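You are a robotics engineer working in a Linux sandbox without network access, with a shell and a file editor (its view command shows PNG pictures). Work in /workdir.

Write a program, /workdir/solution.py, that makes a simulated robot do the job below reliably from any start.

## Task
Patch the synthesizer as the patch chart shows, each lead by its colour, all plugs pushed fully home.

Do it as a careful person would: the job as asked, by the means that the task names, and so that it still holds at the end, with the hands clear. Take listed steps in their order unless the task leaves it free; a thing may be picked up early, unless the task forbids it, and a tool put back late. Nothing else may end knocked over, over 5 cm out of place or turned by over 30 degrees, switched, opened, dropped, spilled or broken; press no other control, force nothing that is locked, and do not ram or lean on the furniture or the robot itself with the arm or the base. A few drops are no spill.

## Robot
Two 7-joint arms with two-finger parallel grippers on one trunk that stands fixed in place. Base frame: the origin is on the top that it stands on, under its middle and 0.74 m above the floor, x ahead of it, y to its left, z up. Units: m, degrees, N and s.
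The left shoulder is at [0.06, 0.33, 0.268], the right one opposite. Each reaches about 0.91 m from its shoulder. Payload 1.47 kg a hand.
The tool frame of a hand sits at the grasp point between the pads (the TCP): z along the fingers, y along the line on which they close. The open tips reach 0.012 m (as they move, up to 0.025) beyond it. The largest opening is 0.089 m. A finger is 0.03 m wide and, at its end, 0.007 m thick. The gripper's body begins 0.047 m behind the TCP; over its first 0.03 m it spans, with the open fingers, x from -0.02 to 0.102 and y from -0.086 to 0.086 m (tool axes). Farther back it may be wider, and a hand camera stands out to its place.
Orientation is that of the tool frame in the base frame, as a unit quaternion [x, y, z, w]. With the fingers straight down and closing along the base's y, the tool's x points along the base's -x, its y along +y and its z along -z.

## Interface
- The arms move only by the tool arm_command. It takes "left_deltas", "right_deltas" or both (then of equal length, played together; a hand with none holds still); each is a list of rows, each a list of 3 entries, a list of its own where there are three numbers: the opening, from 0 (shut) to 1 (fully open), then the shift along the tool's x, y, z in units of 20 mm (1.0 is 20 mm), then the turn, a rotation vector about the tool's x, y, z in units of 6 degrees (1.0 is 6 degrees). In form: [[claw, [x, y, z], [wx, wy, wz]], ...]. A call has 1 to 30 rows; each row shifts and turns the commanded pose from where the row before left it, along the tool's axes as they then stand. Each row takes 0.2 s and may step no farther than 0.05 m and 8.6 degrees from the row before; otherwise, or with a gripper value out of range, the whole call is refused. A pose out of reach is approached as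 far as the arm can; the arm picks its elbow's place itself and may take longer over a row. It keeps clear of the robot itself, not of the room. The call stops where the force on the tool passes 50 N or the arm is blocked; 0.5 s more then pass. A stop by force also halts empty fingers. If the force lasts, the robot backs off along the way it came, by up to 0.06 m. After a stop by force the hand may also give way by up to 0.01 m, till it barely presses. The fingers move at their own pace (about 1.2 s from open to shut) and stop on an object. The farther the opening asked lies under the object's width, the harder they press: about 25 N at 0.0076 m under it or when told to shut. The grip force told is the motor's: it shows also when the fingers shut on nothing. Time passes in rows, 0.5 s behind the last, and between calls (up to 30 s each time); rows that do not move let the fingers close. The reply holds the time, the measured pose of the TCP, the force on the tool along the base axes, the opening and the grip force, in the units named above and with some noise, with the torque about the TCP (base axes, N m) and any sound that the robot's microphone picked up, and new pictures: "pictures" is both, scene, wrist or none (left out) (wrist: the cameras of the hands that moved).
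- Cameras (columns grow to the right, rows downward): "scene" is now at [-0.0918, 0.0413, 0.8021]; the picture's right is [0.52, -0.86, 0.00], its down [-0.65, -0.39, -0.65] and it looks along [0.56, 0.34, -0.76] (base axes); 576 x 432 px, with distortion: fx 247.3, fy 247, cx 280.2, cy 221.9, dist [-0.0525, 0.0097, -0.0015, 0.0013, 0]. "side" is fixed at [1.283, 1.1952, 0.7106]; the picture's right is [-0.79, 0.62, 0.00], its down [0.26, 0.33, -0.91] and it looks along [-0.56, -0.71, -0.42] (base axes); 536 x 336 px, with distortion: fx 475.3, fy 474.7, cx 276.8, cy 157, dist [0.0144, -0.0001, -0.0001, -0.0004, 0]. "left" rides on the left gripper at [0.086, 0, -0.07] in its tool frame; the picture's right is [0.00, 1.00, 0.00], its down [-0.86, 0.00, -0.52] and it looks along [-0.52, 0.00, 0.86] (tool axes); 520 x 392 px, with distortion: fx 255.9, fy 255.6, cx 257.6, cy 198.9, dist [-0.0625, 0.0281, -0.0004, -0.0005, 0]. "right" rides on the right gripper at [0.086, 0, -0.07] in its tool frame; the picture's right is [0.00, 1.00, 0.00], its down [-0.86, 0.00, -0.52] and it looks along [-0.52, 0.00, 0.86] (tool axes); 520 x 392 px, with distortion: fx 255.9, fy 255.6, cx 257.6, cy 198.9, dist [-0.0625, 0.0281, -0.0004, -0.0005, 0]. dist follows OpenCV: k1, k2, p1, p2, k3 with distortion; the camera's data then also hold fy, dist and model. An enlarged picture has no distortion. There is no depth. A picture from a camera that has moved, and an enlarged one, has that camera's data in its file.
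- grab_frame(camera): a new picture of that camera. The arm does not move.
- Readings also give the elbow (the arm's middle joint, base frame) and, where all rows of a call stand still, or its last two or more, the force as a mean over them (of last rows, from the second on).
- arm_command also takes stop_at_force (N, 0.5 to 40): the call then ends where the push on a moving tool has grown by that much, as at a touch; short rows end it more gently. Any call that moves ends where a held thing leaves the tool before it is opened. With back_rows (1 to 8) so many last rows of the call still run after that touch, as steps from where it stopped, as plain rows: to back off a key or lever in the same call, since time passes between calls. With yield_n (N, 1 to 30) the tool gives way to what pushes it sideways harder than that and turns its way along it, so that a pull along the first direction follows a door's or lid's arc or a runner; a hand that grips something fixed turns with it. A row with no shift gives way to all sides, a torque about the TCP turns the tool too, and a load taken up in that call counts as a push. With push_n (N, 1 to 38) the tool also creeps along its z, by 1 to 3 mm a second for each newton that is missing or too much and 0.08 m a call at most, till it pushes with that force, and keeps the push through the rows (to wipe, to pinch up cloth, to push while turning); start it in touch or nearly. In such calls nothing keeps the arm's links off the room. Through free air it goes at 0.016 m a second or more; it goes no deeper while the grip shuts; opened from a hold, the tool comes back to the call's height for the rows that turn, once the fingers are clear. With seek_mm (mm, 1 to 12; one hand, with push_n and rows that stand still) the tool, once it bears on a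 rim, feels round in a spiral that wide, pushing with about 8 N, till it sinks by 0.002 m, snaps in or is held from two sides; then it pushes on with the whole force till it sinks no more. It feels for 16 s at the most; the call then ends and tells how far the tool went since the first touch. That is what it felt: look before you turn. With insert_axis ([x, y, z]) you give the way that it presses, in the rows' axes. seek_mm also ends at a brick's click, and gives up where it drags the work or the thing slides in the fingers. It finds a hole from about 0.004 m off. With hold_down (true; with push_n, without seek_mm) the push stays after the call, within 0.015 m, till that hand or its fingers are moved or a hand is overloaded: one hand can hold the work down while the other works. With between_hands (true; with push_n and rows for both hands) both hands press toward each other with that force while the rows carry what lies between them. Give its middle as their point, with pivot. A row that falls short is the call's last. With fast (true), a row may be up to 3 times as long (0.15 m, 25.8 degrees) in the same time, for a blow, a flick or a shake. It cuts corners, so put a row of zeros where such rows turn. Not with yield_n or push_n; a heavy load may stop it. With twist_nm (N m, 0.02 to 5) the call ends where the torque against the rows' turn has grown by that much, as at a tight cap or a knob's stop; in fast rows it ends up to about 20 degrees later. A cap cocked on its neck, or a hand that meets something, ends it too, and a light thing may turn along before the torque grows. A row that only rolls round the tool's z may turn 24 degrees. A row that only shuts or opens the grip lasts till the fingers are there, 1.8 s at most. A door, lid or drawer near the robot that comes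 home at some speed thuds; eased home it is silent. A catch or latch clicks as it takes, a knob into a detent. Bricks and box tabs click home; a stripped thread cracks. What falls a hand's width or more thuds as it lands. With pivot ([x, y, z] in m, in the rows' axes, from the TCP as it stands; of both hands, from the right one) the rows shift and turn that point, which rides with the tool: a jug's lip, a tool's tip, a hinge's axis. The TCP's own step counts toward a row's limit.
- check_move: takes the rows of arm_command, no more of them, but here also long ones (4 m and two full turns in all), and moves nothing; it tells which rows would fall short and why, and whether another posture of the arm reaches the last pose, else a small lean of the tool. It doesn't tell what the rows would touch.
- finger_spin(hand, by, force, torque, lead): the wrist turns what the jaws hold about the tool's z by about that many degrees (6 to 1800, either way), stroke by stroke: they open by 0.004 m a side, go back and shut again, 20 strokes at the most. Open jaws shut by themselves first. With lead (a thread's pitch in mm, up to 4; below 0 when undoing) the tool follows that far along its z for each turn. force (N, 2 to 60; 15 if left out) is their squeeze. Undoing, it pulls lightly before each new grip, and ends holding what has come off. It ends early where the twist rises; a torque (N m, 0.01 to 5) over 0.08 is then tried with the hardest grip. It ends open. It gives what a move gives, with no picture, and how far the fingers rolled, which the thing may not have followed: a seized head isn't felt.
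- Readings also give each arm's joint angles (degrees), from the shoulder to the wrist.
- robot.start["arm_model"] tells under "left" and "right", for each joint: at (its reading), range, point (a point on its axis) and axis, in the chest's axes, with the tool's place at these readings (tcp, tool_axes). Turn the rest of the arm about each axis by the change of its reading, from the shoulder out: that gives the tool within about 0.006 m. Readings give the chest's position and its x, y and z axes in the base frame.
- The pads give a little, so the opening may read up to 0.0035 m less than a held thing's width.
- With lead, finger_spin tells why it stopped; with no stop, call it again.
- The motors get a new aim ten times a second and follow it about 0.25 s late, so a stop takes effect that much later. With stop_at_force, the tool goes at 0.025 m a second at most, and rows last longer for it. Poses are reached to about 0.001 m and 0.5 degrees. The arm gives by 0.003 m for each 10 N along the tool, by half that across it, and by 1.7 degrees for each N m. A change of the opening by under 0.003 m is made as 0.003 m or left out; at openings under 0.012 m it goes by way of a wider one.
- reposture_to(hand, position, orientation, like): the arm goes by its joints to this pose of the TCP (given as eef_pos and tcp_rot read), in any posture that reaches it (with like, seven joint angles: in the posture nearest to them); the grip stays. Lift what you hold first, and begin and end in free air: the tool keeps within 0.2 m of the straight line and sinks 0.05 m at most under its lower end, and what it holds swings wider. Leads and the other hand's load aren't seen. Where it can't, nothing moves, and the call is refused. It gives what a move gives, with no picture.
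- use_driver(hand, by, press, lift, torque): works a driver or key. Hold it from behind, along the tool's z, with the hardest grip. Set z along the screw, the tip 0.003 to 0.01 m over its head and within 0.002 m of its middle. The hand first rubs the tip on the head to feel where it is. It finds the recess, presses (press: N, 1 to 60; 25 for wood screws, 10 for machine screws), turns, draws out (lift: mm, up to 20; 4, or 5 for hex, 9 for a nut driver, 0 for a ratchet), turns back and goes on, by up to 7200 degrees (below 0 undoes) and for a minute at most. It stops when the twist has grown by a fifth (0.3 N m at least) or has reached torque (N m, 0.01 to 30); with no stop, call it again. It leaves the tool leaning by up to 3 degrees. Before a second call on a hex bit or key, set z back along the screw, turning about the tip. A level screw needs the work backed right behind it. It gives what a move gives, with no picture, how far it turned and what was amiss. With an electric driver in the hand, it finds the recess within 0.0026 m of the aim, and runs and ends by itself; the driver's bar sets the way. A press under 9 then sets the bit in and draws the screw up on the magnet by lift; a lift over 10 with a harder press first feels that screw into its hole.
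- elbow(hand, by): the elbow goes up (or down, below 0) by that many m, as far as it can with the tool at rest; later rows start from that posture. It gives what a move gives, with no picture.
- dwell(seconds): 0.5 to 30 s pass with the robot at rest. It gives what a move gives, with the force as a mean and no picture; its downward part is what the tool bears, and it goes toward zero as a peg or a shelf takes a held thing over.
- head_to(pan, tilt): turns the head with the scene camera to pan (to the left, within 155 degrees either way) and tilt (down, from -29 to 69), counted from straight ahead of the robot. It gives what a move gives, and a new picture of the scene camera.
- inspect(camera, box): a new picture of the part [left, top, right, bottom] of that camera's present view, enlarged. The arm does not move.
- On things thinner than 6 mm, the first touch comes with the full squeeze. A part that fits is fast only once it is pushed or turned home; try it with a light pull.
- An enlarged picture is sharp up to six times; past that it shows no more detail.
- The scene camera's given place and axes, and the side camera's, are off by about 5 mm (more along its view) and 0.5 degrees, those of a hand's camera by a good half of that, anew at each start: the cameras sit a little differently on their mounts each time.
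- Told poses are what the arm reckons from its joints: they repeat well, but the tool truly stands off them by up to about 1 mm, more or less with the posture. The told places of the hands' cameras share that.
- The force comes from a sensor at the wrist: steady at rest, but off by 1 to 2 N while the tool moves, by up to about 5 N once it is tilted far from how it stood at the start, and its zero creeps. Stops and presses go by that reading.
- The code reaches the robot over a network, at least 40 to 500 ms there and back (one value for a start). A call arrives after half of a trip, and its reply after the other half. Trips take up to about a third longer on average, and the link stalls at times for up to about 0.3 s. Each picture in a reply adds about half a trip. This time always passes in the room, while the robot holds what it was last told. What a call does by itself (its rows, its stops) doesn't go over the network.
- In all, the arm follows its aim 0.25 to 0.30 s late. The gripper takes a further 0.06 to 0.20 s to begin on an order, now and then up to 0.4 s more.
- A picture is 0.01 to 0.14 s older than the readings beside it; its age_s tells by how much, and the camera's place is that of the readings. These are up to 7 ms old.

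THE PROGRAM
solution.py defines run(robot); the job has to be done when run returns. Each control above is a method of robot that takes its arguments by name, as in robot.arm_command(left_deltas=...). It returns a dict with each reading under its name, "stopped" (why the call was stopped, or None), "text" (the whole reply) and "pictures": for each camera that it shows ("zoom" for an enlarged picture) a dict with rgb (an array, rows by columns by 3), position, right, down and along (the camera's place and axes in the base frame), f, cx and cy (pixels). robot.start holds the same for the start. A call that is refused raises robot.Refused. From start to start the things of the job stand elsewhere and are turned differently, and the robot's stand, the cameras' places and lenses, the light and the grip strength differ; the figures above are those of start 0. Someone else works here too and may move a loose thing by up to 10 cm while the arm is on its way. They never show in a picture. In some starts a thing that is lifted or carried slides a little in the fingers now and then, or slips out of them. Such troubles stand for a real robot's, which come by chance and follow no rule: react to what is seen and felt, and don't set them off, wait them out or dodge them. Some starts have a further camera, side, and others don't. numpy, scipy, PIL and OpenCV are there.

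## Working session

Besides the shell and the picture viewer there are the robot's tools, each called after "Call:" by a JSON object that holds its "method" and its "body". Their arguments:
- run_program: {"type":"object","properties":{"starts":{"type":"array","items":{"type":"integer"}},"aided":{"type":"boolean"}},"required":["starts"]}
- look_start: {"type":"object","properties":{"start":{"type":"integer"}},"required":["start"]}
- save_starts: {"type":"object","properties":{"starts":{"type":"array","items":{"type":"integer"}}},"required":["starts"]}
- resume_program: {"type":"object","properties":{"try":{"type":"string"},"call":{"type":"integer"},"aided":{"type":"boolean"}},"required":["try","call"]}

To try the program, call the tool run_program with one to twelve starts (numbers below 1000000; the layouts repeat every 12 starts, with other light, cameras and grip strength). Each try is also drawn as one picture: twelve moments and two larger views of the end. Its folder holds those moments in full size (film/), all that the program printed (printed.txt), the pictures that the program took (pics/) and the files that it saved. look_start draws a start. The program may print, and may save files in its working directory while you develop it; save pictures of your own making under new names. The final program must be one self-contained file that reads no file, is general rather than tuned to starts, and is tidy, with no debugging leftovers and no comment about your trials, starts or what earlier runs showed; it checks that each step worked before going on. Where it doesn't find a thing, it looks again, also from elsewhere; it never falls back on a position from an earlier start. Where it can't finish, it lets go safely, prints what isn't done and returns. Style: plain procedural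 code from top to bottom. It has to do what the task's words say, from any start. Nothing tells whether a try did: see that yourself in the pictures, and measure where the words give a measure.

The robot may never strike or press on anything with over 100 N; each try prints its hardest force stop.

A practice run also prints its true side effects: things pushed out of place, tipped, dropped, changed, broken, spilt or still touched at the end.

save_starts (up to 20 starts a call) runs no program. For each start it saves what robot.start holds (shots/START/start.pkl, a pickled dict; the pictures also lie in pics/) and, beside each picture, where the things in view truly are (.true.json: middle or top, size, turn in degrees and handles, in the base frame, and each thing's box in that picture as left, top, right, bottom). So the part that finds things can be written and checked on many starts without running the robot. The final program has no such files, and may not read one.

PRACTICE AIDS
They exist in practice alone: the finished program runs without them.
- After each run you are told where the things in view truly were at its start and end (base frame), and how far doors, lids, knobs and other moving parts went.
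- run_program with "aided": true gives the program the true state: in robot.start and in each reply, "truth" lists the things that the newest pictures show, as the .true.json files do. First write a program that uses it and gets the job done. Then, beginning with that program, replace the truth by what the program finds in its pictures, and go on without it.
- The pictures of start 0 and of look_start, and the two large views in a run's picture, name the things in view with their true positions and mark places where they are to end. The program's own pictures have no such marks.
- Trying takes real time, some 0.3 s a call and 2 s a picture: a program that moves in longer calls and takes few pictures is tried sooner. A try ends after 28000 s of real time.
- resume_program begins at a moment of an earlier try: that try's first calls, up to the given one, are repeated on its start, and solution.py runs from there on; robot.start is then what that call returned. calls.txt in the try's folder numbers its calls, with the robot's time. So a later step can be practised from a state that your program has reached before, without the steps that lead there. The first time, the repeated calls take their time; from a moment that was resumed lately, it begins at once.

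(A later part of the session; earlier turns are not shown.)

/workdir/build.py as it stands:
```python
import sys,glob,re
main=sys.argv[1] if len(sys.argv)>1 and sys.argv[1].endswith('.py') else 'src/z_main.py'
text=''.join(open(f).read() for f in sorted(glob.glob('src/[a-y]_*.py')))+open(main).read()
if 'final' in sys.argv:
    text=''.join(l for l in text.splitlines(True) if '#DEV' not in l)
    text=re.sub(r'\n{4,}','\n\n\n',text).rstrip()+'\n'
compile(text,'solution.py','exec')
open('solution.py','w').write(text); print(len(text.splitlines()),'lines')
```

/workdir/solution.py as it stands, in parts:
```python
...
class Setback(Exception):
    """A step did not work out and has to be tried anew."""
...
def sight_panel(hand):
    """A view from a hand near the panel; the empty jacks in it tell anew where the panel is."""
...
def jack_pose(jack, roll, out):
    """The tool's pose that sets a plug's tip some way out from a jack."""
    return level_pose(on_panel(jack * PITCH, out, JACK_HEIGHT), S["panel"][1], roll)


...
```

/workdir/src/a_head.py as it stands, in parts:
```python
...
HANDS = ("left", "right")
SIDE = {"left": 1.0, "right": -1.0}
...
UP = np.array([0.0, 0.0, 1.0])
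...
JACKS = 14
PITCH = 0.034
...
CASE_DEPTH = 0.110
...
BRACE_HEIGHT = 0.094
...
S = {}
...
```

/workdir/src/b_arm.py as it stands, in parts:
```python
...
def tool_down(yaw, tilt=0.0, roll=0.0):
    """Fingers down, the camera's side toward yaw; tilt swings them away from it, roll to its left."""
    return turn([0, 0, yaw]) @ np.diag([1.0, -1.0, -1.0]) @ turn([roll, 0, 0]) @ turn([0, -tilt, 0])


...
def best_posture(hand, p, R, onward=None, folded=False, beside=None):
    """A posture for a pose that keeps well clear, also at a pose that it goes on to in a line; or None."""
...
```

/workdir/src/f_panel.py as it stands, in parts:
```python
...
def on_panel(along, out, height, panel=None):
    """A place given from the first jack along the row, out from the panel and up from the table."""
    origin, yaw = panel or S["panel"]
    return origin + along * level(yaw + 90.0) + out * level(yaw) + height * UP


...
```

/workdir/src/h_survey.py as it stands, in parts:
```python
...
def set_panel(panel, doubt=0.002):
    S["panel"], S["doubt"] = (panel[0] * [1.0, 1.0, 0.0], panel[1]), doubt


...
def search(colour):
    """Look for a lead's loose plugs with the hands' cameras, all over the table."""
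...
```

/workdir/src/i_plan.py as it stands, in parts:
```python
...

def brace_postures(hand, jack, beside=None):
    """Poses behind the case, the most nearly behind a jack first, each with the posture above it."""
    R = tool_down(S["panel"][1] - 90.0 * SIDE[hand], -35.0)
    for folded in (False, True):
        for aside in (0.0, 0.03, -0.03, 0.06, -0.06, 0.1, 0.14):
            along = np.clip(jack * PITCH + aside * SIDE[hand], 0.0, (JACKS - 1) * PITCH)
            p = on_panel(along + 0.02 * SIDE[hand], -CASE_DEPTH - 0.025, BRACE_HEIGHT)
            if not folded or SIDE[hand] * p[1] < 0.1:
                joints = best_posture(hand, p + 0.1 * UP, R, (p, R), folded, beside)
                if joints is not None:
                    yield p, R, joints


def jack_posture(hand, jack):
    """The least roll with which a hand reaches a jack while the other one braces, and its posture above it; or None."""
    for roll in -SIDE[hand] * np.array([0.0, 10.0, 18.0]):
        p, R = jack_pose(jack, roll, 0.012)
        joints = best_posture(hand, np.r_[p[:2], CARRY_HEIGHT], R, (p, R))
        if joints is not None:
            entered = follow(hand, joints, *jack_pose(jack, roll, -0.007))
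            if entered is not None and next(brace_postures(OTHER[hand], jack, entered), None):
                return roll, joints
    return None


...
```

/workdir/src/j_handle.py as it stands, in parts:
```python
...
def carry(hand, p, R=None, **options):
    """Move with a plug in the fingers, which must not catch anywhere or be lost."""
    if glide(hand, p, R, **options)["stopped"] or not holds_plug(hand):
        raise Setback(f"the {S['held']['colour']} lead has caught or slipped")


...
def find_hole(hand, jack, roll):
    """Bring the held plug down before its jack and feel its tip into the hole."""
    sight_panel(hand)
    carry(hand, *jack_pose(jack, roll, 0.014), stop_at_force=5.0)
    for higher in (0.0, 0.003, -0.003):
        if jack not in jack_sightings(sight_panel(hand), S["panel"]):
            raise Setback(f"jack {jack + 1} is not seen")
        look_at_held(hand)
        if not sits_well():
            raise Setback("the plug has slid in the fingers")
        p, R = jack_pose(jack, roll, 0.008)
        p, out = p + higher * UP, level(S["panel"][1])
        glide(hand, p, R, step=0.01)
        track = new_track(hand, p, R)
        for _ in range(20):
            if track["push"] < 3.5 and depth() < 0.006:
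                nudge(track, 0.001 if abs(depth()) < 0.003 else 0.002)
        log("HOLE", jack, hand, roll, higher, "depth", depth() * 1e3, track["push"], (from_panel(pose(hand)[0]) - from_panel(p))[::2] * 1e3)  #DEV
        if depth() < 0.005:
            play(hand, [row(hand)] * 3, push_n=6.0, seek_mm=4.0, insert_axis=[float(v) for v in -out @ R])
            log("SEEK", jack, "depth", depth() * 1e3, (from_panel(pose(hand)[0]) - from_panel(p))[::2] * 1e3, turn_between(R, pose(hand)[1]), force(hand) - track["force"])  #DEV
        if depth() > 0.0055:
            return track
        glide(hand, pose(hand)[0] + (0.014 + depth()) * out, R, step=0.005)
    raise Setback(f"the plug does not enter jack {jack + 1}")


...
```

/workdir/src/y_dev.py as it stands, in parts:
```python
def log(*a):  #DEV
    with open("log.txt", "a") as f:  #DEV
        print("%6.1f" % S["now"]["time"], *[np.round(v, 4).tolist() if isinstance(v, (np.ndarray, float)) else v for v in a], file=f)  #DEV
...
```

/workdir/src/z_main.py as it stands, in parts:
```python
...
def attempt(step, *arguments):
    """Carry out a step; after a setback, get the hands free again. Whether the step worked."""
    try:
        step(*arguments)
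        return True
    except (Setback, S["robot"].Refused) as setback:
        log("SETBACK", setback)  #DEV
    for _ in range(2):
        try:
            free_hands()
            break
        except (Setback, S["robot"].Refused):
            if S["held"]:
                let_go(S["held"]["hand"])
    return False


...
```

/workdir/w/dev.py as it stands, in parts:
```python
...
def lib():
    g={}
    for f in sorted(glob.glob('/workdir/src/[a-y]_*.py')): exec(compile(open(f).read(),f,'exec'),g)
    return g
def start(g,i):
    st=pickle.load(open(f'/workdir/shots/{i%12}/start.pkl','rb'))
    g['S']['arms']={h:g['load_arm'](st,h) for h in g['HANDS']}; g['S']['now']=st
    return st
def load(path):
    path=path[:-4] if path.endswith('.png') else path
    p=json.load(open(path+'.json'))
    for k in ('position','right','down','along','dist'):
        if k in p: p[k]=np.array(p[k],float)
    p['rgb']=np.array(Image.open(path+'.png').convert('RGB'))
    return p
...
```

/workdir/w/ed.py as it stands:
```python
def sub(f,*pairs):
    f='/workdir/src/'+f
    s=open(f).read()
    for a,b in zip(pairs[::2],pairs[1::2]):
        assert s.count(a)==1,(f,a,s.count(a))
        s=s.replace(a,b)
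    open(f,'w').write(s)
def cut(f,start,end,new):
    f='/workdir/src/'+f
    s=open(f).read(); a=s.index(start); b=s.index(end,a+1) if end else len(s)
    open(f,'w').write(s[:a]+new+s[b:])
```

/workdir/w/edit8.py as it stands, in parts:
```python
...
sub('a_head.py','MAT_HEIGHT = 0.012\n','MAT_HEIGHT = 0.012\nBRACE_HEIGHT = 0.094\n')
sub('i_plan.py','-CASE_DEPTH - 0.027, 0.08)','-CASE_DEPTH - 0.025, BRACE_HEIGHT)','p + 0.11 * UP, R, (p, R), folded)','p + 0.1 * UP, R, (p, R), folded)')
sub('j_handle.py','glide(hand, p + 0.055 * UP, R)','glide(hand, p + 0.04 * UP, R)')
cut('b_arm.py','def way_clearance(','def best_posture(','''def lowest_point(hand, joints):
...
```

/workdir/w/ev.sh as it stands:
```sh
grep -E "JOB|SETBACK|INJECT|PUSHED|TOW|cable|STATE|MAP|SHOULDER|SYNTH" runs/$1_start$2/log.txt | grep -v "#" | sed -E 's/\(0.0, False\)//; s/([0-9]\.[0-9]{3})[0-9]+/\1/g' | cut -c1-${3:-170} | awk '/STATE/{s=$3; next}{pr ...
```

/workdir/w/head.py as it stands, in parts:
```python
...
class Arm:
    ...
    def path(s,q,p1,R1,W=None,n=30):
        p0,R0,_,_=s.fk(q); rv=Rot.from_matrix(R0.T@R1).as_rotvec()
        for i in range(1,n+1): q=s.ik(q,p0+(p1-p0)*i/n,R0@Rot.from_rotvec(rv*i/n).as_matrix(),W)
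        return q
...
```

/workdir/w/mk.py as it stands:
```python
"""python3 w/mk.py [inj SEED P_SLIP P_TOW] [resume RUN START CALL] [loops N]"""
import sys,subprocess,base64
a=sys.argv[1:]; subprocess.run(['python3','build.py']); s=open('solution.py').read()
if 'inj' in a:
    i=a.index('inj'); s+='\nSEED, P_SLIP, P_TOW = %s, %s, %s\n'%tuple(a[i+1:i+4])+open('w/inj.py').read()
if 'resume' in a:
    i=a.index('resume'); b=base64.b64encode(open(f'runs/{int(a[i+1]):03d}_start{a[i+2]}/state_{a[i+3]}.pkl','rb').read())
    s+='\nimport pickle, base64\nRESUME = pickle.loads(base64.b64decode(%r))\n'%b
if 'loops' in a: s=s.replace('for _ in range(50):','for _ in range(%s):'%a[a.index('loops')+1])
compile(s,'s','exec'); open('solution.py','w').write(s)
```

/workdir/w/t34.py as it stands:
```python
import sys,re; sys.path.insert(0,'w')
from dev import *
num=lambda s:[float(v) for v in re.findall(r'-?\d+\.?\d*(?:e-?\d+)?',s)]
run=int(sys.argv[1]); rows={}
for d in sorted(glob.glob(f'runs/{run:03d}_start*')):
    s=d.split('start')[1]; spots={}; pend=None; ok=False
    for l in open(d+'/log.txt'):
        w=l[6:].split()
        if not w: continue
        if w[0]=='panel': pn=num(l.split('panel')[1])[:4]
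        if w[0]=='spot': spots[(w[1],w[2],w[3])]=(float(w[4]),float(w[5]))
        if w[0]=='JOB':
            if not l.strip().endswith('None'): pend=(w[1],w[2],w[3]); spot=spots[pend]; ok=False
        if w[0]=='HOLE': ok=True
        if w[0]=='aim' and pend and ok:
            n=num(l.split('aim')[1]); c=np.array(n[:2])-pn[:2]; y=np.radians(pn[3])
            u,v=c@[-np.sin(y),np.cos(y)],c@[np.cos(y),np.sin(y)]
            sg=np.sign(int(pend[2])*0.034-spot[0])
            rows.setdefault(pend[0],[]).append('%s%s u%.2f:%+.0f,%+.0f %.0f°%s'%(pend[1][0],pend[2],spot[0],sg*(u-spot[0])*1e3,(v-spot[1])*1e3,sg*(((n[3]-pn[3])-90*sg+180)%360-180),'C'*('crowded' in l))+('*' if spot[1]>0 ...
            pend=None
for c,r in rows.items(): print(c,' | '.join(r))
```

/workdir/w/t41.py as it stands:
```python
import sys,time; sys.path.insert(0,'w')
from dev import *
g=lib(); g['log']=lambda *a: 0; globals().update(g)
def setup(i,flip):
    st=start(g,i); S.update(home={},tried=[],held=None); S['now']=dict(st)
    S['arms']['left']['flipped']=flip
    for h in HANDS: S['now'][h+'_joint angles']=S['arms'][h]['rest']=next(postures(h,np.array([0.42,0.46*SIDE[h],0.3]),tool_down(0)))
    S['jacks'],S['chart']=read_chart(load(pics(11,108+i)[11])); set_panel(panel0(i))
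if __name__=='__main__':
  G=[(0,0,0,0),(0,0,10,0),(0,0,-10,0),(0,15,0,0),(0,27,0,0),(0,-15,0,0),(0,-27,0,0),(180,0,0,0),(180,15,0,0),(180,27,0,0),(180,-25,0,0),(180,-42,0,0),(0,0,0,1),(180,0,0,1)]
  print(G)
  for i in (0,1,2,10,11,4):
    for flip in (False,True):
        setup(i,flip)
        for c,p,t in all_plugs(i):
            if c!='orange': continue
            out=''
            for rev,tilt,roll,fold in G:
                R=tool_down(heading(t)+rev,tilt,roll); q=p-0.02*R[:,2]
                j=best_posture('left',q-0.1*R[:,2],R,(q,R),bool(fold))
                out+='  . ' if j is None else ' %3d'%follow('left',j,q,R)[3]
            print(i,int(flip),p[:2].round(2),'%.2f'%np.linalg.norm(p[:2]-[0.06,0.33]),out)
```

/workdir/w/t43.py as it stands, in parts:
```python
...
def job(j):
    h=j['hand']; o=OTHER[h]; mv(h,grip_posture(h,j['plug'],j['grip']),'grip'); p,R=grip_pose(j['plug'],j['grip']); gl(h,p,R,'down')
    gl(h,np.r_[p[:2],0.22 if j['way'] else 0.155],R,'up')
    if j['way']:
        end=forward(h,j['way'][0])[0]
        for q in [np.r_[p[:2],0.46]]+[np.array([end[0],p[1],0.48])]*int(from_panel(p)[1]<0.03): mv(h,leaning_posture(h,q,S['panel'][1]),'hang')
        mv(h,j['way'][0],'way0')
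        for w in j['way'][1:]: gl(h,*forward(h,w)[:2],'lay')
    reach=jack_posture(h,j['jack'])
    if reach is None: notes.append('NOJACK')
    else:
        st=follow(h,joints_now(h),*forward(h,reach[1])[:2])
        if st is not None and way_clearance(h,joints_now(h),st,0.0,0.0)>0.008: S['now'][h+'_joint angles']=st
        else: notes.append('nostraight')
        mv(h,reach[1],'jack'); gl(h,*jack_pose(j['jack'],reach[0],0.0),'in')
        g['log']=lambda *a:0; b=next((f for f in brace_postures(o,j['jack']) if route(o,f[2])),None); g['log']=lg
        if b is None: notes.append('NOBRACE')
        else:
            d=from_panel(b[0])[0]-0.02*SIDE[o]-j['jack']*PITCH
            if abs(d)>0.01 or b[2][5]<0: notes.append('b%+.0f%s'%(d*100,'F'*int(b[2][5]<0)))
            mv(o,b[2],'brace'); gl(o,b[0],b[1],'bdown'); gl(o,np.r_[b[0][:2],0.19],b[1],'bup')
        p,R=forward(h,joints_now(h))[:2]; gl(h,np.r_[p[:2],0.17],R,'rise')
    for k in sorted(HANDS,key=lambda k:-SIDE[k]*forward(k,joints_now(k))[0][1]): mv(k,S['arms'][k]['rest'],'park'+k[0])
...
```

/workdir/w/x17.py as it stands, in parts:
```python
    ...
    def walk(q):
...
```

```bash
cd /workdir; python3 - <<'E'
import sys; sys.path.insert(0,'w')
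from ed import sub,cut
cut('i_plan.py','    for folded in (False, True):\n        for aside','def jack_posture(hand, jack):',
'''    for aside in (0.0, 0.03, -0.03, 0.06, -0.06, 0.1, 0.14):
        along = np.clip(jack * PITCH + aside * SIDE[hand], 0.0, (JACKS - 1) * PITCH)
        p = on_panel(along + 0.02 * SIDE[hand], -CASE_DEPTH - 0.025, BRACE_HEIGHT)
        joints = best_posture(hand, p + 0.1 * UP, R, (p, R), beside=beside)
        if joints is not None:
            yield p, R, joints


''')
E
python3 build.py; cat > w/t52.py <<'E'
from t41 import *
for flip in (False,True):
  setup(0,flip)
  for x in (0.40,0.42,0.44,0.46):
    for y in (-0.3,-0.2,-0.09):
        set_panel((np.array([x,y,0]),0.0))
        print(int(flip),x,y,*[h[0]+''.join('x' if jack_posture(h,k) else '.' for k in range(12)) for h in HANDS])
E
(python3 w/t52.py > w/o0.txt 2>&1 &); python3 w/t43.py 1 0,1,2,3,4,5,6,7,8,9,10,11 > w/o1.txt 2>&1; sleep 1; cat w/o0.txt w/o1.txt | sed -E 's/ R[lr][0-9]+\/[0-9]+//g; s/ \([-0-9. L]+\)//g'; grep -h PUSHED runs/027*/log.txt | awk '{print $5}' | sort -n | awk '{a[NR]=$1}END{print a[1],a[int(NR/2)],a[int(NR*.9)],a[NR],NR}'
```

```text
1733 lines
0 0.4 -0.3 lxxxxxxxxxxxx rxxxxxxxxxxxx
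0 0.4 -0.2 l..xxxxxxxxxx rxxxxxxxxxxxx
0 0.4 -0.09 lxxxxxxxxxxxx rxxxxxxxxxxxx
0 0.42 -0.3 l.xxxxxxxxxxx rxxxxxxxxxxxx
0 0.42 -0.2 lxxxxxxxxxxxx rxxxxxxxxxxxx
0 0.42 -0.09 lxxxxxxxxxxxx rxxxxxxxxxxxx
0 0.44 -0.3 l.xxxxxxxxxxx rxxxxxxxxxxxx
0 0.44 -0.2 lxxxxxxxxxxxx rxxxxxxxxxxxx
0 0.44 -0.09 lxxxxxxxxxxxx rxxxxxxxxxxx.
0 0.46 -0.3 l..xxxxxxxxxx rxxxxxxxxxxxx
0 0.46 -0.2 lxxxxxxxxxxxx rxxxxxxxxxxxx
0 0.46 -0.09 lxxxxxxxxxxxx rxxxxxxxxxxx.
1 0.4 -0.3 l.xxxxxxxxxxx r.xxxxxxxx...
1 0.4 -0.2 l..xxxxxxxxxx rxxxxxx......
1 0.4 -0.09 lxxxxxxxxxxxx rxxx.........
1 0.42 -0.3 l.xxxxxxxxxxx rxxxxxxxxxxx.
1 0.42 -0.2 lxxxxxxxxxxxx rxxxxxxxx....
1 0.42 -0.09 lxxxxxxxxxxxx rxxxx.....xxx
1 0.44 -0.3 l.xxxxxxxxxxx rxxxxxxxxxxxx
1 0.44 -0.2 lxxxxxxxxxxxx rxxxxxxxxxx..
1 0.44 -0.09 lxxxxxxxxxxxx rxxxxxxx.xxx.
1 0.46 -0.3 l..xxxxxxxxxx rxxxxxxxxxxxx
1 0.46 -0.2 lxxxxxxxxxxxx rxxxxxxxxxxx.
1 0.46 -0.09 lxxxxxxxxxxxx rxxxxxx.xxxx.
lxxxxxxxxxxxx rxxxxxxx..xxx
0 F [ 0.45 -0.13] gre l5 b-3 > l7 b-3|blu l3 > l4|pur l9 b-6 > l11 b-10|ora l6 g7,0 b-3 > l10 b-6|yel l8 g-7,0 b-6 > r1 b+3|red l2 > r0 b+6 11
lxxxxxxxxxxxx rxxxxxxxxx...
1 F [ 0.46 -0.22] gre l7 > l5 |blu l3 > l4 |pur r9 NOJACK > l11 b-3|ora l6 g0,1 > l10 b-3|yel r8 > r1 b+10|red l2 tight-up6 > r0 b+10 9
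lxxxxxxxxxxxx rxxxxxxxxxxx.
2 F [ 0.44 -0.24] gre l5 > l7|blu l3 > l4|pur r9 > l11 b-6|yel r8 > r1 b+6|ora l6 g0,1 > l10 b-3|red l2 > r0 b+10 9
lxxxxxxxxxxxx rxxxxxxxxxxxx
3 F [ 0.44 -0.12] gre l5 b-3 > l7 b-6|blu l3 b-3 > l4 b-3|pur l9 b-10 > l11 b-10|yel r8 b+10 > r1 b+3|ora l6 b-6 > l10 b-10|red l2 b-3 > r0 b+3 10
l..xxxxxxxxxx rxxxxxxxxxxxx
4 F [ 0.45 -0.3 ] gre l5 > l7|blu r3 b+6 > l4 |pur r9 > l11 b-3|yel r8 b+3 > r1 b+10|ora l6 > l10|red l2 > r0 b+10 8
lxxxxxxxxxxxx rxxxxxxx.xxxx
5 F [ 0.43 -0.12] gre l5 b-3 > l7 b-3|blu l3 > l4|pur l9 b-6 > l11 b-10|yel r8 b+14 > r1 b+3|ora l6 b-3 > l10 b-6|red l2 > r0 b+3 12
lxxxxxxxxxxxx rxxxxx....xxx
6 F [ 0.44 -0.11] gre l5 b-3 > l7 b-3|blu l3 > l4|pur l9 b-6 > l11 b-10|yel l8 g-7,0 b-6 > r1 b+3|ora l6 b-3 > l10 b-6|red l2 > r0 b+3 10
lxxxxxxxxxxxx rxxxxxxxxxx..
7 F [ 0.44 -0.23] gre l5 > l7|blu l3 > l4|pur r9 b-3 > l11 b-6|yel r8 > r1 b+6|ora l6 > l10 b-3|red l2 > r0 b+10 9
lxxxxxxxxxxxx rxxxxx....xxx
8 F [ 0.43 -0.09] gre l5 b-3 > l7 b-3|blu l3 > l4|pur l9 b-6 > l11 b-10|ora l6 b-3 > l10 b-6|yel l8 b-6 > r1 b+3|red l2 > r0 b+3 12
lxxxxxxxxxxxx rxxxxxxxxxxxx
9 F [ 0.45 -0.1 ] gre l5 b-3 > l7 b-6|blu l3 b-3 > l4 b-3|pur l9 b-10 > l11 b-10|ora l6 b-6 > l10 b-10|yel r8 b+6 > r1 b+3|red l2 > r0 b+3 9
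l.xxxxxxxxxxx rxxxxxxxxxxxx
10 F [ 0.45 -0.29] gre l5 > l7|blu l3 > l4|pur r9 > l11 b-3|ora l6 g7,0 b-3 > l10 b-3|yel r8 b+3 > r1 b+10|red l2 > r0 b+10 8
lxxxxxxxxxxxx rxxxxxxxxxx..
11 F [ 0.45 -0.23] gre l5 > l7|blu l3 > l4|pur r9 b-3 > l11 b-6|yel r8 > r1 b+6|ora l6 g7,0 > l10 b-3|red l2 > r0 b+10 10
8.4965 14.4006 17.6122 22.7991 144
```

```bash
cd /workdir; python3 - <<'E'
import pickle,glob,re
print([ (i,[round(pickle.load(open(f'shots/{i}/start.pkl','rb'))['arm_model'][h]['at'][0]) for h in ('left','right')]) for i in range(12)])
for f in sorted(glob.glob('runs/027*/log.txt')):
    t=open(f).read(); m=re.findall(r'rep L \[[^]]*\] \[(-?\d+)',t); s=int(f.split('start')[1].split('/')[0]); print(s%12,m[5],end='; ')
E
cat > w/t53.py <<'E'
from t41 import *
src=open('src/i_plan.py').read(); a=src.index('def brace_postures'); b=src.index('def jack_posture')
for tilt,asides in eval(sys.argv[1]):
  exec(src[a:b].replace('-35.0',str(tilt)).replace('(0.0, 0.03, -0.03, 0.06, -0.06, 0.1, 0.14)',asides or '(0.0, 0.03, -0.03, 0.06, -0.06, 0.1, 0.14)'),g)
  out=[]
  for i in (0,1,5,6,8,11):
    setup(i,True); out.append(''.join('x' if jack_posture('right',k) else '.' for k in range(4,12)))
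  print(tilt,asides,*out,flush=True)
E
(python3 w/t53.py "[(-35,''),(-22,''),(-10,'')]" > w/o0.txt 2>&1 &); python3 w/t53.py "[(-50,''),(-35,'(-0.1,-0.13)'),(-60,'')]"; sleep 5; cat w/o0.txt
```

```text
[(0, [85, 3]), (1, [64, 3]), (2, [73, 43]), (3, [79, 26]), (4, [63, 57]), (5, [-34, 34]), (6, [66, 35]), (7, [65, 29]), (8, [47, 32]), (9, [40, 49]), (10, [84, 48]), (11, [73, 43])]
6 41; 7 43; 8 43; 9 41; 10 40; 11 43; 0 43; 1 44; 2 45; 3 42; 4 43; 5 -124; -50  xxx.xxxx xxxxx... xxxxxxxx xx..xxxx x...xxxx xxxxxx..
-35 (-0.1,-0.13) ........ ........ ........ ........ ........ ........
-60  xxxxxxxx xxxxx... xxxxxxxx xx.xxxxx x..xxxxx xxxxxx..
-35  xxx..xxx xxxxx... xxx.xxxx x....xxx x....xxx xxxxxx..
-22  xxxx.... xxxxxxx. xxxxxxxx xx...... ........ xxxxxxx.
```

```bash
cd /workdir; python3 - <<'E'
import sys; sys.path.insert(0,'w')
from ed import sub,cut
cut('i_plan.py','    R = tool_down(S["panel"][1] - 90.0 * SIDE[hand], -35.0)','def jack_posture(hand, jack):',
'''    for tilt in (-35.0, -22.0, -50.0):
        R = tool_down(S["panel"][1] - 90.0 * SIDE[hand], tilt)
        for aside in (0.0, 0.03, -0.03, 0.06, -0.06, 0.1):
            along = np.clip(jack * PITCH + aside * SIDE[hand], 0.0, (JACKS - 1) * PITCH)
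            p = on_panel(along + 0.02 * SIDE[hand], -CASE_DEPTH - 0.025, BRACE_HEIGHT)
            joints = best_posture(hand, p + 0.1 * UP, R, (p, R), beside=beside)
            if joints is not None:
                yield p, R, joints


''')
s=open('w/t43.py').read()
s=s.replace("'F'*int(b[2][5]<0))","'T%.0f'%np.degrees(np.arccos(-b[1][2,2])) if abs(b[1][2,2]+0.819)>0.01 else '')").replace("if abs(d)>0.01 or b[2][5]<0:","if abs(d)>0.01 or abs(b[1][2,2]+0.819)>0.01:")
open('w/t43.py','w').write(s)
E
python3 build.py; (python3 w/t43.py 0 0,1,2,3,4,5,6,7,8,9,10,11 > w/o0.txt 2>&1 &); python3 w/t43.py 1 0,1,5,6,8,11 > w/o1.txt 2>&1; sleep 45; cat w/o0.txt w/o1.txt | sed -E 's/ R[lr][0-9]+\/[0-9]+//g; s/ \([-0-9. L]+\)//g' | grep -v "^lxxxxxxxxxxxx rxxxxxxxxxxxx"
```

```text
1734 lines
0  [ 0.45 -0.13] gre l5 b-3 > l7 b-3|blu l3 > l4|pur l9 b-6 > l11 b-10|ora l6 b-3 > l10 b-6|yel r8 > r1 b+3|red l2 > r0 b+6 9
1  [ 0.46 -0.22] gre l5 > l7 |blu l3 > l4 |pur r9 > l11 b-3|ora l6 g13,0 > l10 b-3|yel r8 > r1 b+10|red l2 > r0 b+10 8
2  [ 0.44 -0.24] gre l5 > l7|blu l3 > l4|pur r9 > l11 b-6|yel r8 > r1 b+6|ora l6 g7,0 > l10 b-3|red l2 > r0 b+10 8
3  [ 0.44 -0.12] gre l5 b-3 > l7 b-6|blu l3 b-3 > l4 b-3|pur l9 b-10 > l11 b-10|yel r8 > r1 b+3|ora l6 b-6 > l10 b-10|red l2 > r0 b+3 9
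l.xxxxxxxxxxx rxxxxxxxxxxxx
4  [ 0.45 -0.3 ] gre l5 > l7 |blu l3 > l4|pur r9 > l11 b-3|yel r8 b+3 > r1 b+10|ora l6 > l10|red l2 > r0 b+10 7
5  [ 0.43 -0.12] gre l5 b-3 > l7 b-3|blu l3 > l4|pur l9 b-6 > l11 b-10|yel r8 > r1 b+3|ora l6 b-3 > l10 b-6|red l2 > r0 b+3 9
6  [ 0.44 -0.11] gre l5 b-3 > l7 b-3|blu l3 > l4|pur l9 b-6 > l11 b-10|yel r8 > r1 b+3|ora l6 b-3 > l10 b-6|red l2 > r0 b+3 8
7  [ 0.44 -0.23] gre l5 > l7|blu l3 > l4|pur r9 > l11 b-6|yel r8 > r1 b+6|ora l6 > l10 b-3|red l2 > r0 b+10 7
8  [ 0.43 -0.09] gre l5 b-3 > l7 b-3|blu l3 > l4|pur l9 b-6 > l11 b-10|ora l6 b-3 > l10 b-6|yel r8 > r1 b+3|red l2 > r0 b+3 8
9  [ 0.45 -0.1 ] gre l5 b-3 > l7 b-6|blu l3 b-3 > l4 b-3|pur l9 b-10 > l11 b-10|ora l6 b-6 > l10 b-10|yel r8 > r1 b+3|red l2 > r0 b+3 9
l.xxxxxxxxxxx rxxxxxxxxxxxx
10  [ 0.45 -0.29] gre l5 > l7|blu l3 > l4|pur r9 > l11 b-3|ora l6 > l10 b-3|yel r8 b+3 > r1 b+10|red l2 > r0 b+10 7
11  [ 0.45 -0.23] gre l5 > l7|blu l3 > l4|pur r9 > l11 b-6|yel r8 > r1 b+6|ora l6 > l10 b-3|red l2 > r0 b+10 7
lxxxxxxxxxxxx rxxxxxxxx.xxx
0 F [ 0.45 -0.13] gre l5 b-3 > l7 b-3|blu l3 > l4|pur l9 b-6 > l11 b-10|ora l6 g7,0 b-3 > l10 b-6|yel l8 g-7,0 b-6 > r1 b+3|red l2 > r0 b+6 13
lxxxxxxxxxxxx rxxxxxxxxxxx.
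1 F [ 0.46 -0.22] gre l7 > l5 |blu l3 > l4 |pur r9 b-0T22 > l11 b-3|ora l6 g0,1 > l10 b-3|yel r8 > r1 b+10|red l2 tight-up6 > r0 b+10 10
5 F [ 0.43 -0.12] gre l5 b-3 > l7 b-3|blu l3 > l4|pur l9 b-6 > l11 b-10|yel r8 b+10T50 > r1 b+3|ora l6 b-3 > l10 b-6|red l2 > r0 b+3 11
lxxxxxxxxxxxx rxxxxxx...xxx
6 F [ 0.44 -0.11] gre l5 b-3 > l7 b-3|blu l3 > l4|pur l9 b-6 > l11 b-10|yel l8 g-7,0 b-6 > r1 b+3|ora l6 b-3 > l10 b-6|red l2 > r0 b+3 13
lxxxxxxxxxxxx rxxxxx....xxx
8 F [ 0.43 -0.09] gre l5 b-3 > l7 b-3|blu l3 > l4|pur l9 b-6 > l11 b-10|ora l6 b-3 > l10 b-6|yel l8 b-6 > r1 b+3|red l2 > r0 b+3 14
lxxxxxxxxxxxx rxxxxxxxxxxx.
11 F [ 0.45 -0.23] gre l5 > l7|blu l3 > l4|pur r9 b+0T22 > l11 b-6|yel r8 > r1 b+6|ora l6 g7,0 > l10 b-3|red l2 > r0 b+10 10
```

```bash
cd /workdir; bash w/ev.sh 027 9665 | sed -n 11,16p; N=$(bash w/ev.sh 027 9665 | grep -m1 "JOB yellow" | sed -E 's/^\[([0-9]+)\].*/\1/'); echo $N; python3 w/mk.py resume 27 9665 $N loops 4; cat >> solution.py <<'E'

_brace = brace
def brace(hand, jack):
    _brace(hand, jack)
    if jack == 1 and not S.get("failed once"):
        S["failed once"] = True
        raise Setback("INJECT brace failure")
E
```

```text
[446]  719.7 JOB purple left 11  [0.524, 0.357, 0.013] None
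 814.7 PUSHED True -0.556 13.593
[524]  835.1 JOB yellow right 8  [0.578, -0.122, 0.013] [-0.005, 0.068, 0.44]
 923.8 SETBACK the left arm finds no way: it found no way there; nothing moved
 944.2 SETBACK the plug in jack 9 is not seen
[590]  949.6 JOB yellow right 8  [0.575, -0.066, 0.013] [-0.005, 0.068, 0.44]
524
1734 lines
```

Call:
{"method": "resume_program", "body": {"try": "027_start9665", "call": 524, "aided": true}}

```text
start 9665: the program ran to its end; ended at 1383 s after 346 calls; force stops 0; side effects: none; picture: runs/033_start9665/film.png
truly, at the start (base frame, m): red patch lead middle [0.466, 0.69, 0.003]; red patch plug middle [0.475, 0.578, 0.007], turned -24.0 degrees; red patch plug middle [0.439, 0.581, 0.007], turned -177.0 degrees; yellow patch lead middle [0.595, -0.026, 0.015]; yellow patch plug middle [0.611, -0.137, 0.019], turned -9.0 degrees; yellow patch plug middle [0.575, -0.136, 0.019], turned -170.0 degrees; blue patch lead middle [0.602, 0.295, 0.015]; blue patch plug middle [0.618, 0.183, 0.019], turned -17.0 degrees; blue patch plug middle [0.582, 0.184, 0.019], turned -148.0 degrees; green patch lead middle [0.527, 0.296, 0.015]; green patch plug middle [0.543, 0.185, 0.019], turned -15.0 degrees; green patch plug middle [0.507, 0.186, 0.019], turned -162.0 degrees; orange patch lead middle [0.218, 0.63, 0.003]; orange patch plug middle [0.271, 0.531, 0.007], turned 10.0 degrees; purple patch lead middle [0.52, -0.024, 0.015]; purple patch plug middle [0.536, -0.135, 0.019], turned -9.0 degrees
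truly, at the end (base frame, m): red patch lead middle [0.466, 0.69, 0.003]; red patch plug middle [0.475, 0.578, 0.007], turned -24.0 degrees; red patch plug middle [0.439, 0.581, 0.007], turned -177.0 degrees; yellow patch lead middle [0.521, 0.035, 0.036]; yellow patch plug middle [0.432, -0.083, 0.048], turned 89.0 degrees; yellow patch plug middle [0.438, 0.154, 0.048], turned -95.0 degrees; blue patch lead middle [0.528, 0.016, 0.032]; blue patch plug middle [0.434, -0.015, 0.048], turned 90.0 degrees; blue patch plug middle [0.434, 0.018, 0.048], turned -92.0 degrees; green patch lead middle [0.543, 0.079, 0.026]; green patch plug middle [0.436, 0.052, 0.048], turned 93.0 degrees; green patch plug middle [0.437, 0.12, 0.048], turned -92.0 degrees; orange patch lead middle [0.566, 0.156, 0.024]; orange patch plug middle [0.436, 0.086, 0.048], turned 95.0 degrees; orange patch plug middle [0.55, 0.316, 0.019], turned -163.0 degrees; purple patch lead middle [0.527, 0.221, 0.035]
Not done: no red plug is in jack 1; no red plug is in jack 3; no orange plug is in jack 11.
```

```bash
cd /workdir; R=$(ls runs | tail -1 | cut -c1-3); bash w/ev.sh $R 9665; grep -E "BRACE|REFUSED" runs/${R}_start9665/log.txt; grep -B3 -A22 "INJECT" runs/${R}_start9665/log.txt | cut -c1-150 | grep -v route
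```

```text
[524]  834.3 JOB yellow right 8  [0.578, -0.122, 0.013] [-0.005, 0.068, 0.44]
 966.9 PUSHED True 1.243 18.108
[623]  995.4 JOB yellow right 1  [0.574, -0.064, 0.013] None
1062.0 SETBACK INJECT brace failure
[683] 1095.9 JOB yellow left 1  [0.557, -0.033, 0.013] None
1201.1 PUSHED True -0.675 18.096
[767] 1224.7 JOB orange left 6  [0.269, 0.540, 0.013] [0.505, 0.068, 0.440]
1359.7 PUSHED True -0.904 19.695
 930.2 BRACE 0.272 [0.3926, -0.1227, 0.0937] [-0.8, -1.0, -0.3]
1062.0 BRACE 0.034 [0.0842, -0.1226, 0.094] [-0.8, -1.1, -0.3]
1166.6 BRACE 0.034 [-0.0156, -0.1255, 0.094] [0.3, 0.1, 0.4]
1261.4 REFUSED 3
1324.1 BRACE 0.204 [0.1542, -0.1237, 0.094] [-0.1, 0.3, 0.3]
1059.7    #669 arm L [0.2948, -0.0309, 0.0946] [-41, 13, 97, 150, 68, 7, -104] F [0.0, -1.1, 0.0] 0.0  
1062.0    #670 arm L [0.3065, -0.0306, 0.094] [-38, 13, 93, 149, 67, 8, -104] F [-0.8, -1.1, -0.3] 0.0 stopped in row 7 (left hand): the force on the 
1062.0 BRACE 0.034 [0.0842, -0.1226, 0.094] [-0.8, -1.1, -0.3]
1062.0 SETBACK INJECT brace failure
1063.2    #671 arm L [0.2985, -0.0305, 0.0943] [-40, 13, 96, 150, 68, 7, -104] F [0.0, -0.9, -0.3] 0.0  
1064.8    #672 arm L [0.2987, -0.0296, 0.1901] [-92, 22, 143, 152, 26, 20, -64] F [0.1, -1.3, 0.0] 0.0  
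1067.0    #673 rep L [0.4083, 0.1785, 0.3362] [-114, 34, 124, 128, 22, 72, -58] F [-0.2, -1.3, -0.1] 0.0  
1069.4    #674 rep L [0.4202, 0.4602, 0.3002] [-127, 39, 125, 121, -31, 84, 8] F [0.4, -0.3, -0.2] 0.0  
1071.6    #675 arm R [0.4988, -0.085, 0.0675] [48, 20, -19, 120, 9, 39, 23] F [0.5, -0.2, -0.3] 0.014  
1075.5    #676 arm R [0.4991, -0.0847, 0.1408] [49, 12, -20, 117, 5, 50, 26] F [0.7, -0.4, -0.9] 0.014  
1080.2    #677 arm R [0.5739, -0.0306, 0.1543] [45, 28, -18, 92, 9, 60, 25] F [0.4, -0.3, -0.7] 0.014  
1081.5    #678 rep R [0.5749, -0.0308, 0.1555] [47, 29, -21, 92, 11, 60, 24] F [0.4, -0.5, -0.3] 0.014  
1087.7    #679 arm R [0.5758, -0.0308, 0.0385] [46, 39, -19, 96, 16, 46, 21] F [0.7, -0.9, 0.6] 0.014 stopped in row 26 (right hand): the force on the
1089.3    #680 arm R [0.5758, -0.0308, 0.0385] [46, 39, -19, 96, 16, 46, 21] F [0.9, -0.5, 0.3] 0.0205  
1091.2    #681 arm R [0.5753, -0.0307, 0.0687] [46, 36, -19, 96, 14, 49, 22] F [0.3, -0.5, -0.2] 0.0205  
1092.7    #682 arm R [0.5748, -0.0309, 0.1693] [47, 28, -21, 90, 10, 62, 24] F [0.7, -0.4, -0.2] 0.0205  ['heard: thud']
1095.9    #683 rep R [0.4208, -0.4592, 0.3001] [47, -34, -51, 122, -26, 81, 4] F [0.7, -0.5, 0.2] 0.0205  
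1095.9 STATE 683
1095.9    #684 grab_frame scene pic 133
1095.9    #685 inspect scene pic 134
1095.9 case [14.0, 13.0, -1.0, -0.116, 0.011]
1095.9    #686 inspect scene pic 135
1095.9    #687 inspect scene pic 136
```

```bash
cd /workdir; grep -h -o "heard: [a-z ,]*" runs/027*/log.txt | sort | uniq -c; grep -H "thud" runs/027*/log.txt | sed -E 's/runs.027_start//; s/.log.txt//; s/\] \[[-0-9, ]+\] F/] F/' | cut -c1-110 | head -70; python3 w/t34.py 27 | tail -30
```

```text
    144 heard: snap
green l5 u0.37:+9,+14 -7° | l5 u0.37:+0,+7 -6° | l7 u0.47:+48,+18 -16°C | l5 u0.27:+15,-10 -18° | l5 u0.37:-13,+52 -9°C | l5 u0.37:+10,+33 2°C | l5 u0.37:+3,+12 -13° | l5 u0.37:+31,-12 -31° | l7 u0.45:+21,+15 -21° | l7 u0.47:-13,+7 -18° | l5 u0.37:+5,+24 -1°C | l5 u0.37:-3,+10 -9°
blue l3 u0.33:+12,+22 -11°* | l3 u0.31:-5,+25 -11°* | l3 u0.31:+14,+31 -13°* | l3 u0.33:+7,+28 -7°* | l3 u0.33:-8,+1 -16°* | l3 u0.31:-7,+16 -12°* | l3 u0.33:+3,+35 -5°* | l3 u0.33:+13,+28 -9°* | l3 u0.31:+7,+17 -15°* | l3 u0.31:+5,+19 -14°* | l3 u0.33:-5,+13 -9°* | l3 u0.33:+93,+18 12°C*
purple l9 u0.47:+4,-4 0°* | r9 u0.41:-26,-1 -9° | l9 u0.47:-2,-54 -19°* | l9 u0.47:+13,+4 -28°* | r9 u0.41:-59,+9 -9° | r9 u0.41:-26,-3 -11° | l9 u0.47:+34,-19 -3°* | r9 u0.41:-31,+25 3° | r9 u0.41:-25,+21 -0° | l9 u0.47:+37,-20 -7°* | r9 u0.41:+17,+13 -42° | l9 u0.47:-4,-44 -16°*
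yellow r8 u0.01:+38,-10 -17°* | r8 u0.01:+41,+2 -17°* | r8 u0.01:+32,-19 -29° | r8 u0.01:+37,-20 -28° | r8 u0.01:+50,-12 -19°* | r8 u0.01:+12,-10 -27°* | r8 u0.01:+29,+9 -21° | r8 u0.01:+36,+14 -9°* | r8 u0.01:+43,-0 -15°* | r8 u0.01:+34,-3 -26° | r8 u0.01:+38,-12 -17°* | l8 u0.03:-0,+27 32°
orange l6 u0.47:+55,+6 -15°* | l6 u0.45:+26,+1 -15°* | l6 u0.47:+41,-13 -20°* | l6 u0.47:+53,+9 -14°* | l6 u0.45:+25,-3 -20°* | l6 u0.47:+46,+4 -14°* | l6 u0.45:+23,-3 -21°* | l6 u0.45:+26,-10 -17°* | l6 u0.45:+30,+3 -15°* | l6 u0.45:+43,+11 -16°* | l6 u0.47:+50,-2 -17°* | l6 u0.47:+43,-1 -15°*
red l2 u-0.03:+5,+44 -29° | l2 u-0.03:-15,+16 -17° | l2 u-0.03:-24,+28 -10° | l2 u-0.03:-21,+28 -16° | l2 u-0.03:-14,+23 -35° | r2 u-0.05:+68,-3 24°* | l2 u-0.03:+5,+20 -25° | l2 u-0.03:+5,+39 -28° | l2 u-0.03:+4,+30 -32° | l2 u-0.03:-27,+18 -11° | l2 u-0.03:+5,+21 -34° | l2 u-0.03:-9,-23 -30°*
```

```bash
cd /workdir; python3 - <<'E'
import glob,re,numpy as np
ds=[]
for f in sorted(glob.glob('runs/02[1-7]_start*/log.txt')):
    last=None; jack=None; n=0
    for l in open(f):
        if ' JOB ' in l: jack=int(l.split()[4]); n=0
        m=re.search(r' panel \[([^]]*)\] (.*)',l)
        if m:
            p=np.array(eval(m.group(1)))
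            if last is not None and jack is not None:
                pos=lambda q: q[:2]+jack*0.034*np.array([-np.sin(np.radians(q[3])),np.cos(np.radians(q[3]))])
                ds.append((np.linalg.norm(pos(p)-pos(last))*1e3,n,f[5:-8],l.split()[0],m.group(2).count('(')))
            last=p; n+=1
ds.sort(reverse=True); print(len(ds)); [print(d) for d in ds[:12]]
print([round(np.percentile([d[0] for d in ds if d[1]==0],q),1) for q in (50,90,99,100)], np.bincount([d[4] for d in ds if d[1]==0]))
E
python3 - <<'E'
import sys; sys.path.insert(0,'/workdir/w')
from dev import *
g=lib(); print(g['centre_line'](np.zeros((0,3))).shape, g['centre_line'](np.zeros((1,3))).shape)
E
```

```text
929
(np.float64(15.976743037165397), 4, '027_start16943', '918.9', 3)
(np.float64(6.55885394737075), 3, '027_start16943', '898.9', 2)
(np.float64(4.610007726526907), 0, '027_start16943', '1078.7', 1)
(np.float64(3.7527277164527026), 2, '027_start16943', '862.9', 1)
(np.float64(2.596547026286891), 0, '027_start16943', '1206.3', 4)
(np.float64(2.5561187250655517), 0, '027_start15730', '518.6', 6)
(np.float64(2.318033250448682), 0, '027_start16943', '806.4', 5)
(np.float64(2.2888964895583137), 0, '027_start8452', '747.9', 5)
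(np.float64(2.27824324898378), 0, '027_start9665', '1305.7', 3)
(np.float64(2.150331840231473), 0, '027_start10878', '1110.1', 4)
(np.float64(2.070545930115464), 0, '026_start115', '394.9', 9)
(np.float64(2.012561329309781), 0, '027_start15730', '612.4', 5)
[np.float64(0.6), np.float64(1.5), np.float64(2.3), np.float64(4.6)] [ 0 48 23 28 19 35 28 44  5  8  9 30 11  1]
(0, 3) (0, 3)
```

```bash
cd /workdir; python3 - <<'E'
import sys; sys.path.insert(0,'w')
from ed import sub,cut
sub('j_handle.py',
'''    sight_panel(hand)
    carry(hand, *jack_pose(jack, roll, 0.014), stop_at_force=5.0)
''','''    expected = on_panel(jack * PITCH, 0.0, 0.0)
    sight_panel(hand)
    carry(hand, *jack_pose(jack, roll, 0.014), stop_at_force=5.0)
''',
'''            raise Setback(f"jack {jack + 1} is not seen")
''','''            raise Setback(f"jack {jack + 1} is not seen")
        if np.linalg.norm(on_panel(jack * PITCH, 0.0, 0.0) - expected) > 0.007:
            raise Setback("the synthesizer has moved, so its jacks have to be counted anew")
''')
sub('z_main.py',
'''    except (Setback, S["robot"].Refused) as setback:
        log("SETBACK", setback)  #DEV
''','''    except (Setback, S["robot"].Refused, ValueError, cv2.error) as setback:
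        log("SETBACK", setback)  #DEV
        print(f"Setback: {setback}.")
''')
E
python3 build.py final; python3 - <<'E'
import re,ast
s=open('/workdir/solution.py').read(); t=ast.parse(s)
names=[n.name for n in t.body if isinstance(n,(ast.FunctionDef,ast.ClassDef))]+[x.id for n in t.body if isinstance(n,ast.Assign) for x in n.targets if isinstance(x,ast.Name)]+[a.asname or a.name for n in t.body if isinstance(n,(ast.Import,ast.ImportFrom)) for a in n.names]
print('unused',[n for n in names if len(re.findall(r'\b'+n+r'\b',s))<2])
for f in t.body:
    if isinstance(f,ast.FunctionDef):
        st={n.id for n in ast.walk(f) if isinstance(n,ast.Name) and isinstance(n.ctx,ast.Store)}|{a.arg for a in f.args.args}
        ld={n.id for n in ast.walk(f) if isinstance(n,ast.Name) and isinstance(n.ctx,ast.Load)}
        if st-ld-{'_'}: print(f.name,st-ld-{'_'})
for i,l in enumerate(s.split('\n')):
    if len(l)>120: print(i+1,len(l),l)
E
```

```text
1688 lines
unused ['run']
77 122 LAYING_WAY = ((-0.035, 0.44, 0.02), (-0.035, 0.388, 0.02), (-0.025, 0.362, 0.001), (0.10, 0.30, 0.02), (0.20, 0.18, 0.02))
222 123     """How far a posture keeps from its own foot, the chart and the other arm, as that is now or in a posture beside it."""
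454 123     return dict(view, position=(view["position"] - p) @ R, **{name: view[name] @ R for name in ("right", "down", "along")})
858 121     votes = {colour: sum(sample(view, purity(view, colour), places, -1) > -0.04 for view in views) for colour in COLOURS}
968 122     S["clutter"] = {colour: places[np.any([sample(view, purity(view, colour), places, -1) > 0 for view in views], axis=0)]
974 124     return sum(np.exp(-((places - place)[:, :2] ** 2).sum(axis=1) / 0.032 ** 2).sum() / (58.0 if open_jacks(name) else 19.0)
1042 122     for x, y, z, yaw in ((0.56, 0.08, 0.2, 0.0), (0.56, 0.24, 0.2, 0.0), (0.56, 0.42, 0.28, 0.0), (0.45, 0.6, 0.32, 60.0),
1168 121     return [on_panel(jack * PITCH, SLEEVE_END - COLLAR, JACK_HEIGHT) for jack in S["jacks"][colour] if jack in S["home"]]
1172 122     """Places on the mat within some length of a lead's patched plug; those that are clear and near a place come first."""
1210 123         beside = (np.abs(across) < CABLE_OPENING / 2 + FINGER_THICKNESS + 0.001) & (np.abs(along) < 0.017) & (down < 0.004)
1391 123     """Take a lead by its cable, close to a plug that cannot be gripped or made out, and move that end to a clear place."""
1525 122     if track["snapped"] and (proud is None or proud < 0.003) or S["unsure"][jack] and proud is not None and proud < 0.002:
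```

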